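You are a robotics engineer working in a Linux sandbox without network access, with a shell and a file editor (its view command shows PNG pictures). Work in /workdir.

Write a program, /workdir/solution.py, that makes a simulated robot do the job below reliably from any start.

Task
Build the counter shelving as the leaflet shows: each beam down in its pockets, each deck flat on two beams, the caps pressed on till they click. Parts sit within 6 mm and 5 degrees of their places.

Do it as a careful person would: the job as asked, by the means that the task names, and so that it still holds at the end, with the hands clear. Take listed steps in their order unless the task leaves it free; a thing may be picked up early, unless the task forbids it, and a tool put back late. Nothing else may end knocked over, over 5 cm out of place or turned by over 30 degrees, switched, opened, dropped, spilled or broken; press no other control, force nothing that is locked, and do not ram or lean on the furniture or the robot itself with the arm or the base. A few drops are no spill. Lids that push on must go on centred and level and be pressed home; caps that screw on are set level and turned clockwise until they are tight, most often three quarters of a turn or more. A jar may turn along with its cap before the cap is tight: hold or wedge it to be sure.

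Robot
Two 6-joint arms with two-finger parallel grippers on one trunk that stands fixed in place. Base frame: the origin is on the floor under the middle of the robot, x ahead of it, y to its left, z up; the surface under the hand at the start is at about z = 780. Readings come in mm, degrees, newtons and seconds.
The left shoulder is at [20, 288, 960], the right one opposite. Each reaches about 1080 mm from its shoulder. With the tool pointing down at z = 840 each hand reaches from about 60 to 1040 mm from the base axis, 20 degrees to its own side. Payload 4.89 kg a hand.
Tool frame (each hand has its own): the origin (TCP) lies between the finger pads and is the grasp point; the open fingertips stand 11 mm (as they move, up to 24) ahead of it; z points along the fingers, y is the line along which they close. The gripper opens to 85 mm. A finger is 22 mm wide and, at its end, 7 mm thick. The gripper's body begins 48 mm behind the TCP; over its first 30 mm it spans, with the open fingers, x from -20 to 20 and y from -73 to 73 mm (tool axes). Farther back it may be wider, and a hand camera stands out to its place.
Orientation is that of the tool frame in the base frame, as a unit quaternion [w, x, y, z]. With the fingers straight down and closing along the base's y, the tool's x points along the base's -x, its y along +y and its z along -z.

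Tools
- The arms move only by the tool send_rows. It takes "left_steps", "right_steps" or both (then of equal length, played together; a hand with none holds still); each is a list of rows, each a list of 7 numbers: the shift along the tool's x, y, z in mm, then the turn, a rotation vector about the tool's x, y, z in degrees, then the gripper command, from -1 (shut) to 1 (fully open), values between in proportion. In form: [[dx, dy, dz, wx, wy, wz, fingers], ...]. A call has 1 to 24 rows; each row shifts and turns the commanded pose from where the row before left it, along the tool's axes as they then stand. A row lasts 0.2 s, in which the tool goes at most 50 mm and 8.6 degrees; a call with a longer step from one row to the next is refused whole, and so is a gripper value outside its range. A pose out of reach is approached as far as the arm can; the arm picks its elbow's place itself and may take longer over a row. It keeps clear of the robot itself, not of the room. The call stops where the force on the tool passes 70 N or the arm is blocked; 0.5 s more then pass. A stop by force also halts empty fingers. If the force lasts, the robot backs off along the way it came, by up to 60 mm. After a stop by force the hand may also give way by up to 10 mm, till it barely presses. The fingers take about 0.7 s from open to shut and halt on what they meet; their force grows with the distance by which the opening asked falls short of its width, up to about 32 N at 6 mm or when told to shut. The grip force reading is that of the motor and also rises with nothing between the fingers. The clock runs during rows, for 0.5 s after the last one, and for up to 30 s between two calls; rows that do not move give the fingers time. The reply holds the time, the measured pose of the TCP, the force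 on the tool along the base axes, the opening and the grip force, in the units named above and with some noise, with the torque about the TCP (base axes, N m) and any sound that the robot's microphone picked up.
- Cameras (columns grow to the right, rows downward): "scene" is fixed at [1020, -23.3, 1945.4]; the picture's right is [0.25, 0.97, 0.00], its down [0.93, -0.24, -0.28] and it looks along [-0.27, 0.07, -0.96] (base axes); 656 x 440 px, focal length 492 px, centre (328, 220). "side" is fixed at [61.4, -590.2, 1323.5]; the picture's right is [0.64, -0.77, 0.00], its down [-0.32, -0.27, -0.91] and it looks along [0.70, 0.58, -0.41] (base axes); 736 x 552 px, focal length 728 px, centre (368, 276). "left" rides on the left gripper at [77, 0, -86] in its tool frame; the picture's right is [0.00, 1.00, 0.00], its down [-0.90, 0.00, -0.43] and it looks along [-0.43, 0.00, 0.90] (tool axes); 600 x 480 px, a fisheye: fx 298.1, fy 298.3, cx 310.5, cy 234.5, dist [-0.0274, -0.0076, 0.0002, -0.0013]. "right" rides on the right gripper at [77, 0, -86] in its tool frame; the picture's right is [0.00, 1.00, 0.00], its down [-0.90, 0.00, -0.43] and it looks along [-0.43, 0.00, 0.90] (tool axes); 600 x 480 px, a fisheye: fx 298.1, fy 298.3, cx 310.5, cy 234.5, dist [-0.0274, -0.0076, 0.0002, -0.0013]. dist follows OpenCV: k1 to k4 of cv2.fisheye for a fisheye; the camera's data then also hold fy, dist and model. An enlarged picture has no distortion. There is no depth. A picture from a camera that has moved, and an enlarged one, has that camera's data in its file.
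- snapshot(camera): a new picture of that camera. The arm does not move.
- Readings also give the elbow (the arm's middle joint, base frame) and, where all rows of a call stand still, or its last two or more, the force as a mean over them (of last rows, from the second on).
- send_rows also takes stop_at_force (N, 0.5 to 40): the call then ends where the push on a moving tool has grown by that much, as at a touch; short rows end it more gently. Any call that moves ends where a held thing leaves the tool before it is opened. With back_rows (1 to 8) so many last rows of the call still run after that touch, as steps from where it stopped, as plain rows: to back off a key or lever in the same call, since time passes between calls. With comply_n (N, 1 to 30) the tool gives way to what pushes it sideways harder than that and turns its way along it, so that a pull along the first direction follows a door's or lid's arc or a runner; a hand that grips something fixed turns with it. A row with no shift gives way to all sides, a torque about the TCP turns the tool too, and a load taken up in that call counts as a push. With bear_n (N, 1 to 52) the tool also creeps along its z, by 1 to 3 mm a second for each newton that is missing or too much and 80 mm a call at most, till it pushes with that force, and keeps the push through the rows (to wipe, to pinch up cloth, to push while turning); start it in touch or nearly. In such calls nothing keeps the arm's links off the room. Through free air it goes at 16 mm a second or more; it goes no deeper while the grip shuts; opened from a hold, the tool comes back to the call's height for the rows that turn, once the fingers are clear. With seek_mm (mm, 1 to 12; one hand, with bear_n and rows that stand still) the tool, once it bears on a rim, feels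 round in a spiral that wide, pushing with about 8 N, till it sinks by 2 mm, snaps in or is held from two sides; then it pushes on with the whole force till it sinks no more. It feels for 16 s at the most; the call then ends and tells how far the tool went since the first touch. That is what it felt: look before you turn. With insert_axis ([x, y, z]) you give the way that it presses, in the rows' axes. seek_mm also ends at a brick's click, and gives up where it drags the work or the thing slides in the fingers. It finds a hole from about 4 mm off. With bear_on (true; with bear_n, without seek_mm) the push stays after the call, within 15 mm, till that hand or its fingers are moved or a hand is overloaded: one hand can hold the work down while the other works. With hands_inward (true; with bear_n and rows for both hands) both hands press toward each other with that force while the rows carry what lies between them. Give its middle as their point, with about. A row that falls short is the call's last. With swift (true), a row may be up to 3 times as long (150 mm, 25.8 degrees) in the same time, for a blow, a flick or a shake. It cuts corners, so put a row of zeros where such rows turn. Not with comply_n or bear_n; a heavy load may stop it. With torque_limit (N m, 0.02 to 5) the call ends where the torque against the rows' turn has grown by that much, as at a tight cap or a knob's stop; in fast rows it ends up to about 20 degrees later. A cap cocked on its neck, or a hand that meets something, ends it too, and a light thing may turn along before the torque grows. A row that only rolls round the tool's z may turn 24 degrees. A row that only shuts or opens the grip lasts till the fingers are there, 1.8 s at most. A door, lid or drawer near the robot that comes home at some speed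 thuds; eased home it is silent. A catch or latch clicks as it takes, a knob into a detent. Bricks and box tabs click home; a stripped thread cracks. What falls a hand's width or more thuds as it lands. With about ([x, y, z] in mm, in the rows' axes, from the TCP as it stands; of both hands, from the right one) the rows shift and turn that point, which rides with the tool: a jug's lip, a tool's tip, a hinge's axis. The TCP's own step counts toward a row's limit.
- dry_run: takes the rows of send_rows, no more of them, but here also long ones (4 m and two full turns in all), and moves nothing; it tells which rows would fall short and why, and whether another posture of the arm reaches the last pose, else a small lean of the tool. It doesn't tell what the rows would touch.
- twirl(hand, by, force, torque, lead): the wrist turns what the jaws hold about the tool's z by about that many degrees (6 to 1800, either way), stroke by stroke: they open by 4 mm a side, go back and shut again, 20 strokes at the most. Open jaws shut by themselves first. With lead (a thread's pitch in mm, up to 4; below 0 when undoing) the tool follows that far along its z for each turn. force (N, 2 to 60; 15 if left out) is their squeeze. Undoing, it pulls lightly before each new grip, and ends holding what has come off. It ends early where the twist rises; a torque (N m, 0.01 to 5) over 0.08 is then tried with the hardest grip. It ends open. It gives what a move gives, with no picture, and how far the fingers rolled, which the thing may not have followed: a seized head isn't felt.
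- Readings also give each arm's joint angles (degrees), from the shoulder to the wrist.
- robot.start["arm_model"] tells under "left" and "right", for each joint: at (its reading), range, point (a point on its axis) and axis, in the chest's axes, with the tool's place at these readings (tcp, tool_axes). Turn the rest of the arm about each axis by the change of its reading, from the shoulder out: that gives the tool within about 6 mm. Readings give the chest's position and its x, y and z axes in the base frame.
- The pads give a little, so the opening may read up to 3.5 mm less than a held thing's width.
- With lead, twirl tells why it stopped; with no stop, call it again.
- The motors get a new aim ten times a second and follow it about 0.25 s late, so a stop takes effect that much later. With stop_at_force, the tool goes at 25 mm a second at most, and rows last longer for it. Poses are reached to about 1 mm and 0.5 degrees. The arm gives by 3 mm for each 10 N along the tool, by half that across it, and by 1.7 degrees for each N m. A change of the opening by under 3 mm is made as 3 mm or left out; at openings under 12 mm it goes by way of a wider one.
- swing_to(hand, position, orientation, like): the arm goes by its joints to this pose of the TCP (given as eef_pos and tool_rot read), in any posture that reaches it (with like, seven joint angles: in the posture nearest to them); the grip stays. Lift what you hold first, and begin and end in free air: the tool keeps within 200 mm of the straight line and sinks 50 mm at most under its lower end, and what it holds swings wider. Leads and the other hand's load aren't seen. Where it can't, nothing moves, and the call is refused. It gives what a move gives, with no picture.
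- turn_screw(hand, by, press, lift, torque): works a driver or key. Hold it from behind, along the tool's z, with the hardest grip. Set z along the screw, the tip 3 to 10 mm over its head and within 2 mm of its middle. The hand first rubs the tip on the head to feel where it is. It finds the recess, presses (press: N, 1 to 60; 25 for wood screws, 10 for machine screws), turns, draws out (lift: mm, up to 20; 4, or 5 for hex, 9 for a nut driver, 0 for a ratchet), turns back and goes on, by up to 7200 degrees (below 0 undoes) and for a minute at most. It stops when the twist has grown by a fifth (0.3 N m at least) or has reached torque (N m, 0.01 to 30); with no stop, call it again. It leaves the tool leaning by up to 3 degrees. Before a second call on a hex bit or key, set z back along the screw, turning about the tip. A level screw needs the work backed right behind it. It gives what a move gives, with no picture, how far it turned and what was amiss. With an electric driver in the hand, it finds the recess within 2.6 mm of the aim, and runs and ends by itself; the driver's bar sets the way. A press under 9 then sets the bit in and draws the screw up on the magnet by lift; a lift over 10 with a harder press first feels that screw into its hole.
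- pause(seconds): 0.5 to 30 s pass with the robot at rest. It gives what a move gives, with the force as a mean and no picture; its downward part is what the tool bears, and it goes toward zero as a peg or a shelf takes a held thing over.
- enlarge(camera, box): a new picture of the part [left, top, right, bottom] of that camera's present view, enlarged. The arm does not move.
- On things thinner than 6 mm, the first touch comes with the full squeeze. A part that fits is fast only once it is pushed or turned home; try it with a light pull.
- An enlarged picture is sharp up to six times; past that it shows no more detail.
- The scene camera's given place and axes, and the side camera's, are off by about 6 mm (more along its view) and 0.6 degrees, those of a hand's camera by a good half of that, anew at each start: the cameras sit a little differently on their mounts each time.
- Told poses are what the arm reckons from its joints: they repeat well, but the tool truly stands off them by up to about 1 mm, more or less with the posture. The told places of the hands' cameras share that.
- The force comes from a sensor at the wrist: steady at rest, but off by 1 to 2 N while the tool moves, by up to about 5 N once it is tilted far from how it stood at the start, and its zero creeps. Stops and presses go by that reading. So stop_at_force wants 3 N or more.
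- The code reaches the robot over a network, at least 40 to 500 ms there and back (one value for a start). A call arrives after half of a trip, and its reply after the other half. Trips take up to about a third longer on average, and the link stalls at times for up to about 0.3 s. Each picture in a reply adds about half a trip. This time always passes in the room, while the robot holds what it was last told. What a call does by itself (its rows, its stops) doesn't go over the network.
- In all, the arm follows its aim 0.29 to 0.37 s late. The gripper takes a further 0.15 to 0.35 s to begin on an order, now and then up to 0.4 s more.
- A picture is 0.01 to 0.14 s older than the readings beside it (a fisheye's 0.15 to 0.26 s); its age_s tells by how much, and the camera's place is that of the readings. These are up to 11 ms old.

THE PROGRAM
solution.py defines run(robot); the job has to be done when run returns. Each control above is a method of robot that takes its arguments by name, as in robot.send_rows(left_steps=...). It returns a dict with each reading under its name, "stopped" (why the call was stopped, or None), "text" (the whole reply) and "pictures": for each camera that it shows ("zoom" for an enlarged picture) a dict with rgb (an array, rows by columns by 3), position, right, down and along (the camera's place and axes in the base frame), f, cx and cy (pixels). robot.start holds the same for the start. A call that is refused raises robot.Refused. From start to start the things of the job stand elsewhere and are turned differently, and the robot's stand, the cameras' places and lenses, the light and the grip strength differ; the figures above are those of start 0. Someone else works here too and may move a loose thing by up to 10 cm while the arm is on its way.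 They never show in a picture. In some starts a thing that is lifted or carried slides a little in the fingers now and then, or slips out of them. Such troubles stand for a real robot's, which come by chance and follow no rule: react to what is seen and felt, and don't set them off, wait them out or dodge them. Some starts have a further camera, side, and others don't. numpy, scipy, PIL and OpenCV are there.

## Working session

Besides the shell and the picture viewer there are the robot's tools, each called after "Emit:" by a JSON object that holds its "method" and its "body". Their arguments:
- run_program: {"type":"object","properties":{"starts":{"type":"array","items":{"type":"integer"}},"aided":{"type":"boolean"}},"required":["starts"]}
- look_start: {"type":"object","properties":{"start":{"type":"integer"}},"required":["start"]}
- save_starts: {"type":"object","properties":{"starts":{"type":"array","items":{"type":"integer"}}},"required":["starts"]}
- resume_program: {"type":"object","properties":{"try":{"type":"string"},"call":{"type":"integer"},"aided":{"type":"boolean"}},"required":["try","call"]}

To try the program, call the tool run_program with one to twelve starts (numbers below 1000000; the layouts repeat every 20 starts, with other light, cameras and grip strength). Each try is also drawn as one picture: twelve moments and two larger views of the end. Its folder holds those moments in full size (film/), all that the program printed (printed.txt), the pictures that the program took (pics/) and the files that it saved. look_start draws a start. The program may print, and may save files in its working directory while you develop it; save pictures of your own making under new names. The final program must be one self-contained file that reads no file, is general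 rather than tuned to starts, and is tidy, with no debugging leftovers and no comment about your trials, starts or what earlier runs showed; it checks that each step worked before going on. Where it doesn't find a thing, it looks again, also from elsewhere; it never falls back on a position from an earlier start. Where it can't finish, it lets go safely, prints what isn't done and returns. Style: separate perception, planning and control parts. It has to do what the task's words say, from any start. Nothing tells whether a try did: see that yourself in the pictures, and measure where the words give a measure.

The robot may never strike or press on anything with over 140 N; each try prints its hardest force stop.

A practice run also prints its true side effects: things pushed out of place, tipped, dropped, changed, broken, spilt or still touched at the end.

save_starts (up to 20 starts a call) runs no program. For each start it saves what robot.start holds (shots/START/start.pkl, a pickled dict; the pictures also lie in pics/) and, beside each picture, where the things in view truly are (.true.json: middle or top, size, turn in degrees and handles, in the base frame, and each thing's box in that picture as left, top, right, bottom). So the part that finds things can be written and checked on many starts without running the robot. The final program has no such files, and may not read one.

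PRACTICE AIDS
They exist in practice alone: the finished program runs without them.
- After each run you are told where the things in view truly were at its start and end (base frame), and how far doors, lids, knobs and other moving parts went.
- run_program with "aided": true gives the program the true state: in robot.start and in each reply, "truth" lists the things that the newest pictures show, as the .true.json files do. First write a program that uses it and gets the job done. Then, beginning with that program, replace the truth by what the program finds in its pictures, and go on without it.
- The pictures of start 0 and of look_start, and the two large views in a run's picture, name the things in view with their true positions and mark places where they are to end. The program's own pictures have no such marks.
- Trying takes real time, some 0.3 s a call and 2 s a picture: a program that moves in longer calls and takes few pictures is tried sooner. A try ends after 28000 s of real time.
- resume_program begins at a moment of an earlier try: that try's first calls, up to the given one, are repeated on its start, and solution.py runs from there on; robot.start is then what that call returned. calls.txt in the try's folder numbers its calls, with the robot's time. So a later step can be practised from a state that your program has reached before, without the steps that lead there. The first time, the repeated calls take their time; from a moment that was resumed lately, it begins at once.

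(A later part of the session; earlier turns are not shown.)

Emit:
{"method": "run_program", "body": {"starts": [197,198,180,192,196,199]}}

```text
start 197: the program ran to its end; ended at 2889 s after 1147 calls; force stops 0; side effects: none; picture: runs/046_start197/film.png
truly, at the start (base frame, mm): shelving post middle [1001.0, 70.0, 789.0], turned -127.0 degrees; shelving post middle [1032.0, -134.0, 804.0], turned 160.0 degrees; shelving post middle [978.0, -21.0, 789.0], turned 80.0 degrees; shelving post middle [950.0, -175.0, 794.0], turned -89.0 degrees; shelving beam middle [780.0, -180.0, 799.0], turned -90.0 degrees; shelving beam middle [747.0, -180.0, 799.0], turned -90.0 degrees; shelving beam middle [714.0, -180.0, 799.0], turned -90.0 degrees; shelving beam middle [681.0, -180.0, 799.0], turned -90.0 degrees; shelving beam middle [573.0, -142.0, 791.0], turned -92.0 degrees; shelving beam middle [615.0, -180.0, 799.0], turned -90.0 degrees; shelving deck middle [649.0, 475.0, 806.0], turned -90.0 degrees; shelving deck middle [765.0, 475.0, 806.0], turned -90.0 degrees; shelving deck middle [922.0, 491.0, 806.0], turned 53.0 degrees; post cap middle [635.0, 332.0, 797.0], turned -90.0 degrees; post cap middle [696.0, 350.0, 797.0], turned 25.0 degrees; post cap middle [635.0, -32.0, 797.0], turned -90.0 degrees
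truly, at the end (base frame, mm): shelving post middle [618.0, 39.0, 921.0], turned 90.0 degrees; shelving post middle [698.0, 40.0, 921.0], turned 90.0 degrees; shelving post middle [620.0, 260.0, 921.0], turned 90.0 degrees; shelving post middle [699.0, 259.0, 921.0], turned 90.0 degrees; shelving beam middle [699.0, 151.0, 1019.0], turned -91.0 degrees; shelving beam middle [619.0, 148.0, 1019.0], turned -91.0 degrees; shelving beam middle [619.0, 151.0, 944.0], turned -90.0 degrees; shelving beam middle [699.0, 149.0, 944.0], turned -90.0 degrees; shelving beam middle [699.0, 148.0, 869.0], turned -90.0 degrees; shelving beam middle [619.0, 150.0, 869.0], turned -90.0 degrees; shelving deck middle [659.0, 150.0, 1042.0], turned -91.0 degrees; shelving deck middle [659.0, 148.0, 892.0], turned -90.0 degrees; shelving deck middle [660.0, 149.0, 967.0], turned 90.0 degrees; post cap middle [620.0, 260.0, 1043.0], turned -90.0 degrees; post cap middle [700.0, 259.0, 1043.0], turned 90.0 degrees; post cap middle [698.0, 40.0, 1043.0], turned -90.0 degrees
The shelving is built.

start 198: the program ran to its end; ended at 1630 s after 740 calls; force stops 0; side effects: none; picture: runs/046_start198/film.png
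truly, at the start (base frame, mm): shelving post middle [938.0, -149.0, 795.0], turned 109.0 degrees; shelving post middle [717.0, -330.0, 790.0], turned -102.0 degrees; shelving post middle [873.0, -137.0, 825.0], turned -148.0 degrees; shelving post middle [982.0, -289.0, 905.0], turned 144.0 degrees; shelving beam middle [779.0, -180.0, 799.0], turned -90.0 degrees; shelving beam middle [746.0, -180.0, 799.0], turned -90.0 degrees; shelving beam middle [713.0, -180.0, 799.0], turned -90.0 degrees; shelving beam middle [680.0, -180.0, 799.0], turned -90.0 degrees; shelving beam middle [647.0, -180.0, 799.0], turned -90.0 degrees; shelving beam middle [614.0, -180.0, 799.0], turned -90.0 degrees; shelving deck middle [646.0, 475.0, 806.0], turned -90.0 degrees; shelving deck middle [760.0, 476.0, 806.0], turned -90.0 degrees; shelving deck middle [948.0, 428.0, 803.0], turned -5.0 degrees; post cap middle [633.0, 332.0, 797.0], turned -90.0 degrees; post cap middle [578.0, 338.0, 793.0], turned -11.0 degrees; post cap middle [634.0, -32.0, 797.0], turned -90.0 degrees
truly, at the end (base frame, mm): shelving post middle [619.0, 40.0, 921.0], turned 90.0 degrees; shelving post middle [698.0, 40.0, 921.0], turned 90.0 degrees; shelving post middle [698.0, 260.0, 921.0], turned 90.0 degrees; shelving post middle [618.0, 260.0, 921.0], turned -90.0 degrees; shelving beam middle [698.0, 149.0, 944.0], turned -90.0 degrees; shelving beam middle [619.0, 151.0, 869.0], turned 90.0 degrees; shelving beam middle [698.0, 151.0, 1019.0], turned -90.0 degrees; shelving beam middle [698.0, 150.0, 869.0], turned -90.0 degrees; shelving beam middle [619.0, 149.0, 944.0], turned -90.0 degrees; shelving beam middle [619.0, 151.0, 1019.0], turned -90.0 degrees; shelving deck middle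 [659.0, 150.0, 1042.0], turned -90.0 degrees; shelving deck middle [659.0, 150.0, 967.0], turned -90.0 degrees; shelving deck middle [659.0, 149.0, 892.0], turned 90.0 degrees; post cap middle [619.0, 40.0, 1043.0], turned -91.0 degrees; post cap middle [698.0, 259.0, 1043.0], turned 90.0 degrees; post cap middle [698.0, 40.0, 1043.0], turned -91.0 degrees
The shelving is built.

start 180: the program ran to its end; ended at 1676 s after 862 calls; force stops 0; side effects: none; picture: runs/046_start180/film.png
truly, at the start (base frame, mm): shelving post middle [956.0, -131.0, 794.0], turned -108.0 degrees; shelving post middle [980.0, 3.0, 789.0], turned -117.0 degrees; shelving post middle [726.0, -234.0, 821.0], turned 72.0 degrees; shelving post middle [866.0, -162.0, 825.0], turned 68.0 degrees; shelving beam middle [781.0, -230.0, 799.0], turned -90.0 degrees; shelving beam middle [747.0, -230.0, 799.0], turned -90.0 degrees; shelving beam middle [854.0, -363.0, 791.0], turned 0.0 degrees; shelving beam middle [681.0, -230.0, 799.0], turned -90.0 degrees; shelving beam middle [648.0, -230.0, 799.0], turned -90.0 degrees; shelving beam middle [615.0, -230.0, 799.0], turned -90.0 degrees; shelving deck middle [649.0, 425.0, 806.0], turned -90.0 degrees; shelving deck middle [765.0, 425.0, 806.0], turned -90.0 degrees; shelving deck middle [953.0, 409.0, 803.0], turned -142.0 degrees; post cap middle [660.0, 281.0, 797.0], turned 12.0 degrees; post cap middle [700.0, 282.0, 797.0], turned -90.0 degrees; post cap middle [635.0, -82.0, 797.0], turned -90.0 degrees
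truly, at the end (base frame, mm): shelving post middle [619.0, 210.0, 921.0], turned 89.0 degrees; shelving post middle [616.0, -10.0, 921.0], turned 89.0 degrees; shelving post middle [697.0, -10.0, 921.0], turned -90.0 degrees; shelving post middle [699.0, 209.0, 921.0], turned -91.0 degrees; shelving beam middle [698.0, 99.0, 944.0], turned -90.0 degrees; shelving beam middle [618.0, 100.0, 944.0], turned -91.0 degrees; shelving beam middle [698.0, 99.0, 869.0], turned -90.0 degrees; shelving beam middle [699.0, 99.0, 1019.0], turned 90.0 degrees; shelving beam middle [618.0, 99.0, 869.0], turned 89.0 degrees; shelving beam middle [618.0, 100.0, 1019.0], turned 89.0 degrees; shelving deck middle [658.0, 99.0, 967.0], turned -91.0 degrees; shelving deck middle [659.0, 99.0, 1042.0], turned -91.0 degrees; shelving deck middle [658.0, 99.0, 892.0], turned -91.0 degrees; post cap middle [697.0, -9.0, 1043.0], turned -91.0 degrees; post cap middle [619.0, 209.0, 1043.0], turned -91.0 degrees; post cap middle [699.0, 208.0, 1043.0], turned -90.0 degrees
The shelving is built.

start 192: the program ran to its end; ended at 2060 s after 890 calls; force stops 0; side effects: none; picture: runs/046_start192/film.png
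truly, at the start (base frame, mm): shelving post middle [715.0, -258.0, 813.0], turned 78.0 degrees; shelving post middle [805.0, -376.0, 823.0], turned 46.0 degrees; shelving post middle [968.0, -363.0, 793.0], turned -146.0 degrees; shelving post middle [936.0, -131.0, 805.0], turned -46.0 degrees; shelving beam middle [780.0, -380.0, 799.0], turned -90.0 degrees; shelving beam middle [747.0, -380.0, 799.0], turned -90.0 degrees; shelving beam middle [714.0, -380.0, 799.0], turned -90.0 degrees; shelving beam middle [681.0, -380.0, 799.0], turned -90.0 degrees; shelving beam middle [648.0, -380.0, 799.0], turned -90.0 degrees; shelving beam middle [615.0, -380.0, 799.0], turned -90.0 degrees; shelving deck middle [659.0, 259.0, 806.0], turned 92.0 degrees; shelving deck middle [765.0, 275.0, 806.0], turned -90.0 degrees; shelving deck middle [922.0, 360.0, 803.0], turned 90.0 degrees; post cap middle [580.0, 128.0, 789.0], turned -70.0 degrees; post cap middle [638.0, 127.0, 797.0], turned 152.0 degrees; post cap middle [633.0, -234.0, 797.0], turned -93.0 degrees
truly, at the end (base frame, mm): shelving post middle [620.0, 59.0, 921.0], turned -91.0 degrees; shelving post middle [700.0, 60.0, 921.0], turned -90.0 degrees; shelving post middle [700.0, -160.0, 921.0], turned 90.0 degrees; shelving post middle [620.0, -160.0, 921.0], turned -90.0 degrees; shelving beam middle [620.0, -50.0, 869.0], turned 90.0 degrees; shelving beam middle [619.0, -50.0, 1019.0], turned -90.0 degrees; shelving beam middle [700.0, -50.0, 944.0], turned -90.0 degrees; shelving beam middle [620.0, -49.0, 944.0], turned -90.0 degrees; shelving beam middle [699.0, -49.0, 1019.0], turned -90.0 degrees; shelving beam middle [699.0, -49.0, 869.0], turned -90.0 degrees; shelving deck middle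 [660.0, -50.0, 967.0], turned 90.0 degrees; shelving deck middle [660.0, -50.0, 1042.0], turned -90.0 degrees; shelving deck middle [660.0, -51.0, 892.0], turned 90.0 degrees; post cap middle [700.0, -160.0, 1043.0], turned -91.0 degrees; post cap middle [700.0, 59.0, 1043.0], turned -90.0 degrees; post cap middle [633.0, -234.0, 797.0], turned -93.0 degrees
Not done: front right cap

start 196: the program ran to its end; ended at 2613 s after 989 calls; force stops 0; side effects: post cap on the floor; beam on the floor; picture: runs/046_start196/film.png
truly, at the start (base frame, mm): shelving post middle [792.0, -171.0, 807.0], turned 95.0 degrees; shelving post middle [755.0, -410.0, 802.0], turned -179.0 degrees; shelving post middle [1047.0, -171.0, 789.0], turned -126.0 degrees; shelving post middle [866.0, -590.0, 796.0], turned 44.0 degrees; shelving beam middle [830.0, -280.0, 799.0], turned -90.0 degrees; shelving beam middle [797.0, -280.0, 799.0], turned -90.0 degrees; shelving beam middle [764.0, -280.0, 799.0], turned -90.0 degrees; shelving beam middle [731.0, -280.0, 799.0], turned -90.0 degrees; shelving beam middle [698.0, -280.0, 799.0], turned -90.0 degrees; shelving beam middle [664.0, -280.0, 799.0], turned -90.0 degrees; shelving deck middle [688.0, 394.0, 806.0], turned 77.0 degrees; shelving deck middle [815.0, 375.0, 806.0], turned -90.0 degrees; shelving deck middle [994.0, 441.0, 803.0], turned -147.0 degrees; post cap middle [685.0, 232.0, 797.0], turned -90.0 degrees; post cap middle [729.0, 223.0, 797.0], turned -39.0 degrees; post cap middle [685.0, -132.0, 797.0], turned -90.0 degrees
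truly, at the end (base frame, mm): shelving post middle [747.0, -60.0, 921.0], turned -90.0 degrees; shelving post middle [748.0, 159.0, 921.0], turned -90.0 degrees; shelving post middle [669.0, 159.0, 921.0], turned 90.0 degrees; shelving post middle [668.0, -60.0, 921.0], turned 90.0 degrees; shelving beam middle [748.0, 50.0, 944.0], turned 90.0 degrees; shelving beam middle [748.0, 49.0, 1019.0], turned 90.0 degrees; shelving beam middle [668.0, 48.0, 944.0], turned -90.0 degrees; shelving beam middle [748.0, 50.0, 869.0], turned -90.0 degrees; shelving beam middle [668.0, 50.0, 869.0], turned 90.0 degrees; shelving beam middle [631.0, -265.0, 4.0], turned -86.0 degrees; shelving deck middle [708.0, 49.0, 967.0], turned 90.0 degrees; shelving deck middle [708.0, 49.0, 892.0], turned -90.0 degrees; shelving deck middle [994.0, 441.0, 803.0], turned -147.0 degrees; post cap middle [685.0, 232.0, 797.0], turned -90.0 degrees; post cap middle [729.0, 223.0, 797.0], turned -39.0 degrees; post cap middle [685.0, -132.0, 797.0], turned -90.0 degrees
Not done: front beam of level 3, deck of level 3, rear left cap, rear right cap, front left cap, front right cap

start 199: the program ran to its end; ended at 2087 s after 833 calls; force stops 0; side effects: beam on the floor; picture: runs/046_start199/film.png
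truly, at the start (base frame, mm): shelving post middle [856.0, -156.0, 811.0], turned -156.0 degrees; shelving post middle [766.0, -249.0, 816.0], turned 179.0 degrees; shelving post middle [859.0, -264.0, 913.0], turned 96.0 degrees; shelving beam middle [781.0, -279.0, 799.0], turned -90.0 degrees; shelving beam middle [748.0, -280.0, 799.0], turned -90.0 degrees; shelving beam middle [715.0, -280.0, 799.0], turned -90.0 degrees; shelving beam middle [682.0, -280.0, 799.0], turned -90.0 degrees; shelving beam middle [649.0, -280.0, 799.0], turned -90.0 degrees; shelving beam middle [615.0, -280.0, 799.0], turned -90.0 degrees; shelving deck middle [657.0, 407.0, 806.0], turned 92.0 degrees; shelving deck middle [759.0, 376.0, 806.0], turned -90.0 degrees; shelving deck middle [949.0, 381.0, 805.0], turned 98.0 degrees; post cap middle [578.0, 234.0, 790.0], turned 105.0 degrees; post cap middle [697.0, 232.0, 797.0], turned -90.0 degrees; post cap middle [635.0, -132.0, 797.0], turned -90.0 degrees; post cap middle [699.0, -131.0, 797.0], turned -90.0 degrees
truly, at the end (base frame, mm): shelving post middle [698.0, -60.0, 921.0], turned 90.0 degrees; shelving post middle [617.0, 160.0, 921.0], turned 90.0 degrees; shelving post middle [618.0, -60.0, 921.0], turned 90.0 degrees; shelving post middle [697.0, 160.0, 921.0], turned 90.0 degrees; shelving beam middle [697.0, 50.0, 1019.0], turned 90.0 degrees; shelving beam middle [618.0, 50.0, 944.0], turned -90.0 degrees; shelving beam middle [697.0, 52.0, 869.0], turned 90.0 degrees; shelving beam middle [697.0, 51.0, 944.0], turned -90.0 degrees; shelving beam middle [618.0, 49.0, 869.0], turned 90.0 degrees; shelving beam middle [623.0, -476.0, 4.0], turned -73.0 degrees; shelving deck middle [657.0, 50.0,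 967.0], turned 90.0 degrees; shelving deck middle [658.0, 49.0, 892.0], turned -90.0 degrees; shelving deck middle [950.0, 381.0, 804.0], turned 98.0 degrees; post cap middle [578.0, 234.0, 790.0], turned 105.0 degrees; post cap middle [697.0, 232.0, 797.0], turned -90.0 degrees; post cap middle [635.0, -132.0, 797.0], turned -90.0 degrees
Not done: front beam of level 3, deck of level 3, rear left cap, rear right cap, front left cap, front right cap
```

```bash
cd /workdir
for s in 197 198 180 192 196 199; do echo "== $s"; grep -h "TROUBLE\|LOST\|thud\|HOOK" runs/046_start$s/log.txt | cut -c1-130; done
```

```text
== 197
c51 p20 t135    reply [heard: thud] [heard]
c336 p98 t930 HOOK PICK [57.5 -0.00 67.9 170.2 0.00 58.6]
c457 p131 t1326 TROUBLE the fingertips didn't meet the part that they were to draw
c566 p148 t1635 HOOK PICK [57.5 -0.00 67.9 170.2 0.00 58.6]
== 198
c55 p22 t138 TROUBLE the shelving isn't where it was
== 180
c55 p22 t132 TROUBLE the shelving isn't where it was
c505 p176 t1048 LOST [766.3 424.8 868.5]
c511 p179 t1061 TROUBLE a part has slipped out of the left hand
c736 p270 t1457    reply [heard: thud stopped in row 6 (right hand): the held thing left the tool; the commanded pose is now the m
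c736 p270 t1457 LOST [714.3 -61.0 1077.9]
c742 p273 t1466 TROUBLE a part has slipped out of the right hand
== 192
== 196
c224 p69 t652 HOOK PICK None
c440 p147 t1209 LOST [764.5 -275.3 849.0]
c446 p150 t1223 TROUBLE a part has slipped out of the right hand
c466 p156 t1279    reply [heard: thud] [heard]
c467 p156 t1282 LOST [666.8 -275.5 860.4]
c473 p159 t1295 TROUBLE a part has slipped out of the right hand
c710 p240 t1850    reply [heard: thud, thud] [heard]
== 199
c197 p66 t576 TROUBLE a post has moved
c482 p162 t1246 LOST [616.0 -283.1 862.2]
c488 p165 t1260 TROUBLE a part has slipped out of the right hand
c649 p227 t1638    reply [heard: thud] [heard]
```

```bash
cd /workdir; ls runs | tail -20; wc -l src/*.py
```

```text
042_start159
043_start159
044_start162
044_start164
044_start166
044_start168
044_start169
044_start170
045_start171
045_start173
045_start174
045_start177
045_start178
045_start179
046_start180
046_start192
046_start196
046_start197
046_start198
046_start199
    73 src/a_geometry.py
    66 src/b_kinematics.py
   358 src/c_shapes.py
   114 src/d_camera.py
   186 src/e_fit.py
   411 src/f_find.py
   155 src/g_paths.py
   414 src/h_plans.py
   287 src/h_shifts.py
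    77 src/i_views.py
   209 src/k_arm.py
   300 src/m_watch.py
   304 src/n_handle.py
   171 src/p_job.py
  3125 total
```

```bash
cd /workdir; tail -60 runs/046_start192/log.txt | cut -c1-260
```

```text
c701 p273 t1622 watched True [-265.9 95.9 130.5]
c703 p275 t1622 shelving 0.62 139.5 [-1.59 0.49 -0.27 -0.04 0.03 0.19]
c703 p275 t1622 shelving 0.74 783.9 [0.47 -0.16 1.43 0.06 -0.17 -0.29]
c703 p275 t1622   post 1 1 0.88 113.7 [0.69 -0.84 -0.19]
c703 p275 t1622   post 1 -1 0.71 22.8 [0.46 0.46 -0.34]
c703 p275 t1622   post -1 1 0.71 148.5 [0.67 -0.30 -0.17]
c703 p275 t1622   post -1 -1 0.83 109.8 [0.84 0.36 -0.06]
c703 p275 t1622 load 2 True 0.69 35.9 [0.53 0.30 0.06 -0.16 0.95 0.08]
c703 p275 t1622 align [-2.00 0.93 0.52] 1.22 False
c708 p278 t1629 shelving 0.65 173.6 [0.50 0.02 -0.13 -0.01 -0.05 0.05]
c708 p278 t1629 shelving 0.74 754.4 [-0.10 -0.22 1.51 0.06 -0.13 -0.32]
c708 p278 t1629   post 1 1 0.90 110.6 [0.58 -0.85 -0.22]
c708 p278 t1629   post 1 -1 0.72 23.2 [0.46 0.46 -0.34]
c708 p278 t1629   post -1 1 0.71 171.7 [0.75 -0.28 -0.18]
c708 p278 t1629   post -1 -1 0.82 107.6 [0.85 0.40 -0.07]
c708 p278 t1629 load 3 True 0.72 63.7 [0.71 0.05 -1.35 -0.25 -1.37 0.13]
c708 p278 t1629 align [-0.21 -0.75 0.40] 1.73 False
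c712 p281 t1632 shelving 0.65 167.2 [-0.52 -0.26 0.15 -0.02 0.06 -0.02]
c712 p281 t1632 shelving 0.74 756.8 [0.29 0.07 1.35 0.09 -0.16 -0.29]
c712 p281 t1632   post 1 1 0.89 109.1 [0.60 -0.85 -0.23]
c712 p281 t1632   post 1 -1 0.72 23.1 [0.46 0.46 -0.34]
c712 p281 t1632   post -1 1 0.73 167.6 [0.79 -0.26 -0.19]
c712 p281 t1632   post -1 -1 0.82 107.8 [0.82 0.41 -0.08]
c712 p281 t1632 load 3 True 0.69 60.9 [-0.19 0.01 0.12 -0.18 0.02 0.06]
c712 p281 t1632 align [0.16 -0.28 0.22] 0.31 False
c714 p281 t1639 descend 6 True [-0.08 0.28 0.95] [-0.30 -1.30 1.10] [0.18 -0.05 -0.01]
c715 p281 t1641   press 2.50 -0.10 [0.00 -0.80 3.80] []
c716 p281 t1643   press 5.00 -0.20 [-0.10 -1.00 9.10] []
c717 p281 t1644   press 7.50 -0.30 [-0.40 -0.40 12.9] []
c718 p281 t1646   press 10.0 -0.50 [-0.30 -1.00 18.2] []
c719 p281 t1648    reply [heard: snap] [heard]
c719 p281 t1648   press 12.5 -1.50 [-0.90 -0.70 20.5] [snap]
c724 p283 t1654 shelving 0.66 165.9 [-0.05 0.22 0.23 -0.06 -0.01 -0.00]
c724 p283 t1654 shelving 0.73 750.8 [0.25 -0.10 1.14 0.19 -0.15 -0.13]
c724 p283 t1654   post 1 1 0.88 106.7 [0.81 -0.60 -0.26]
c724 p283 t1654   post 1 -1 0.69 22.2 [0.46 0.46 -0.34]
c724 p283 t1654   post -1 1 0.77 150.5 [0.63 -0.78 -0.15]
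c724 p283 t1654   post -1 -1 0.82 106.9 [0.75 0.59 -0.13]
c724 p283 t1654 SEATED front left cap 0.73 55.1 [-0.14 0.08 -0.59 0.07 0.01 -0.22]
c724 p283 t1654 CHECKPOINT built 16 real 2742 cpu 225 MB 655
c757 p298 t1728 found cap []
c757 p298 t1728 found cap []
c757 p298 t1728 peek [897.5 -51.3 796.0] 14
c766 p301 t1758 found cap []
c766 p301 t1758 CHECKPOINT built 16 real 2844 cpu 233 MB 655
c798 p316 t1826 found cap []
c798 p316 t1826 found cap []
c798 p316 t1826 peek [897.5 -51.3 796.0] 14
c807 p319 t1856 found cap []
c807 p319 t1856 CHECKPOINT built 16 real 2951 cpu 240 MB 655
c839 p334 t1924 found cap []
c839 p334 t1924 found cap []
c839 p334 t1924 peek [897.5 -51.3 796.0] 14
c848 p337 t1955 found cap []
c848 p337 t1955 CHECKPOINT built 16 real 3065 cpu 247 MB 655
c880 p352 t2023 found cap []
c880 p352 t2023 found cap []
c880 p352 t2023 peek [897.5 -51.3 796.0] 14
c889 p355 t2054 found cap []
c889 p355 t2054 CHECKPOINT built 16 real 3166 cpu 256 MB 655
```

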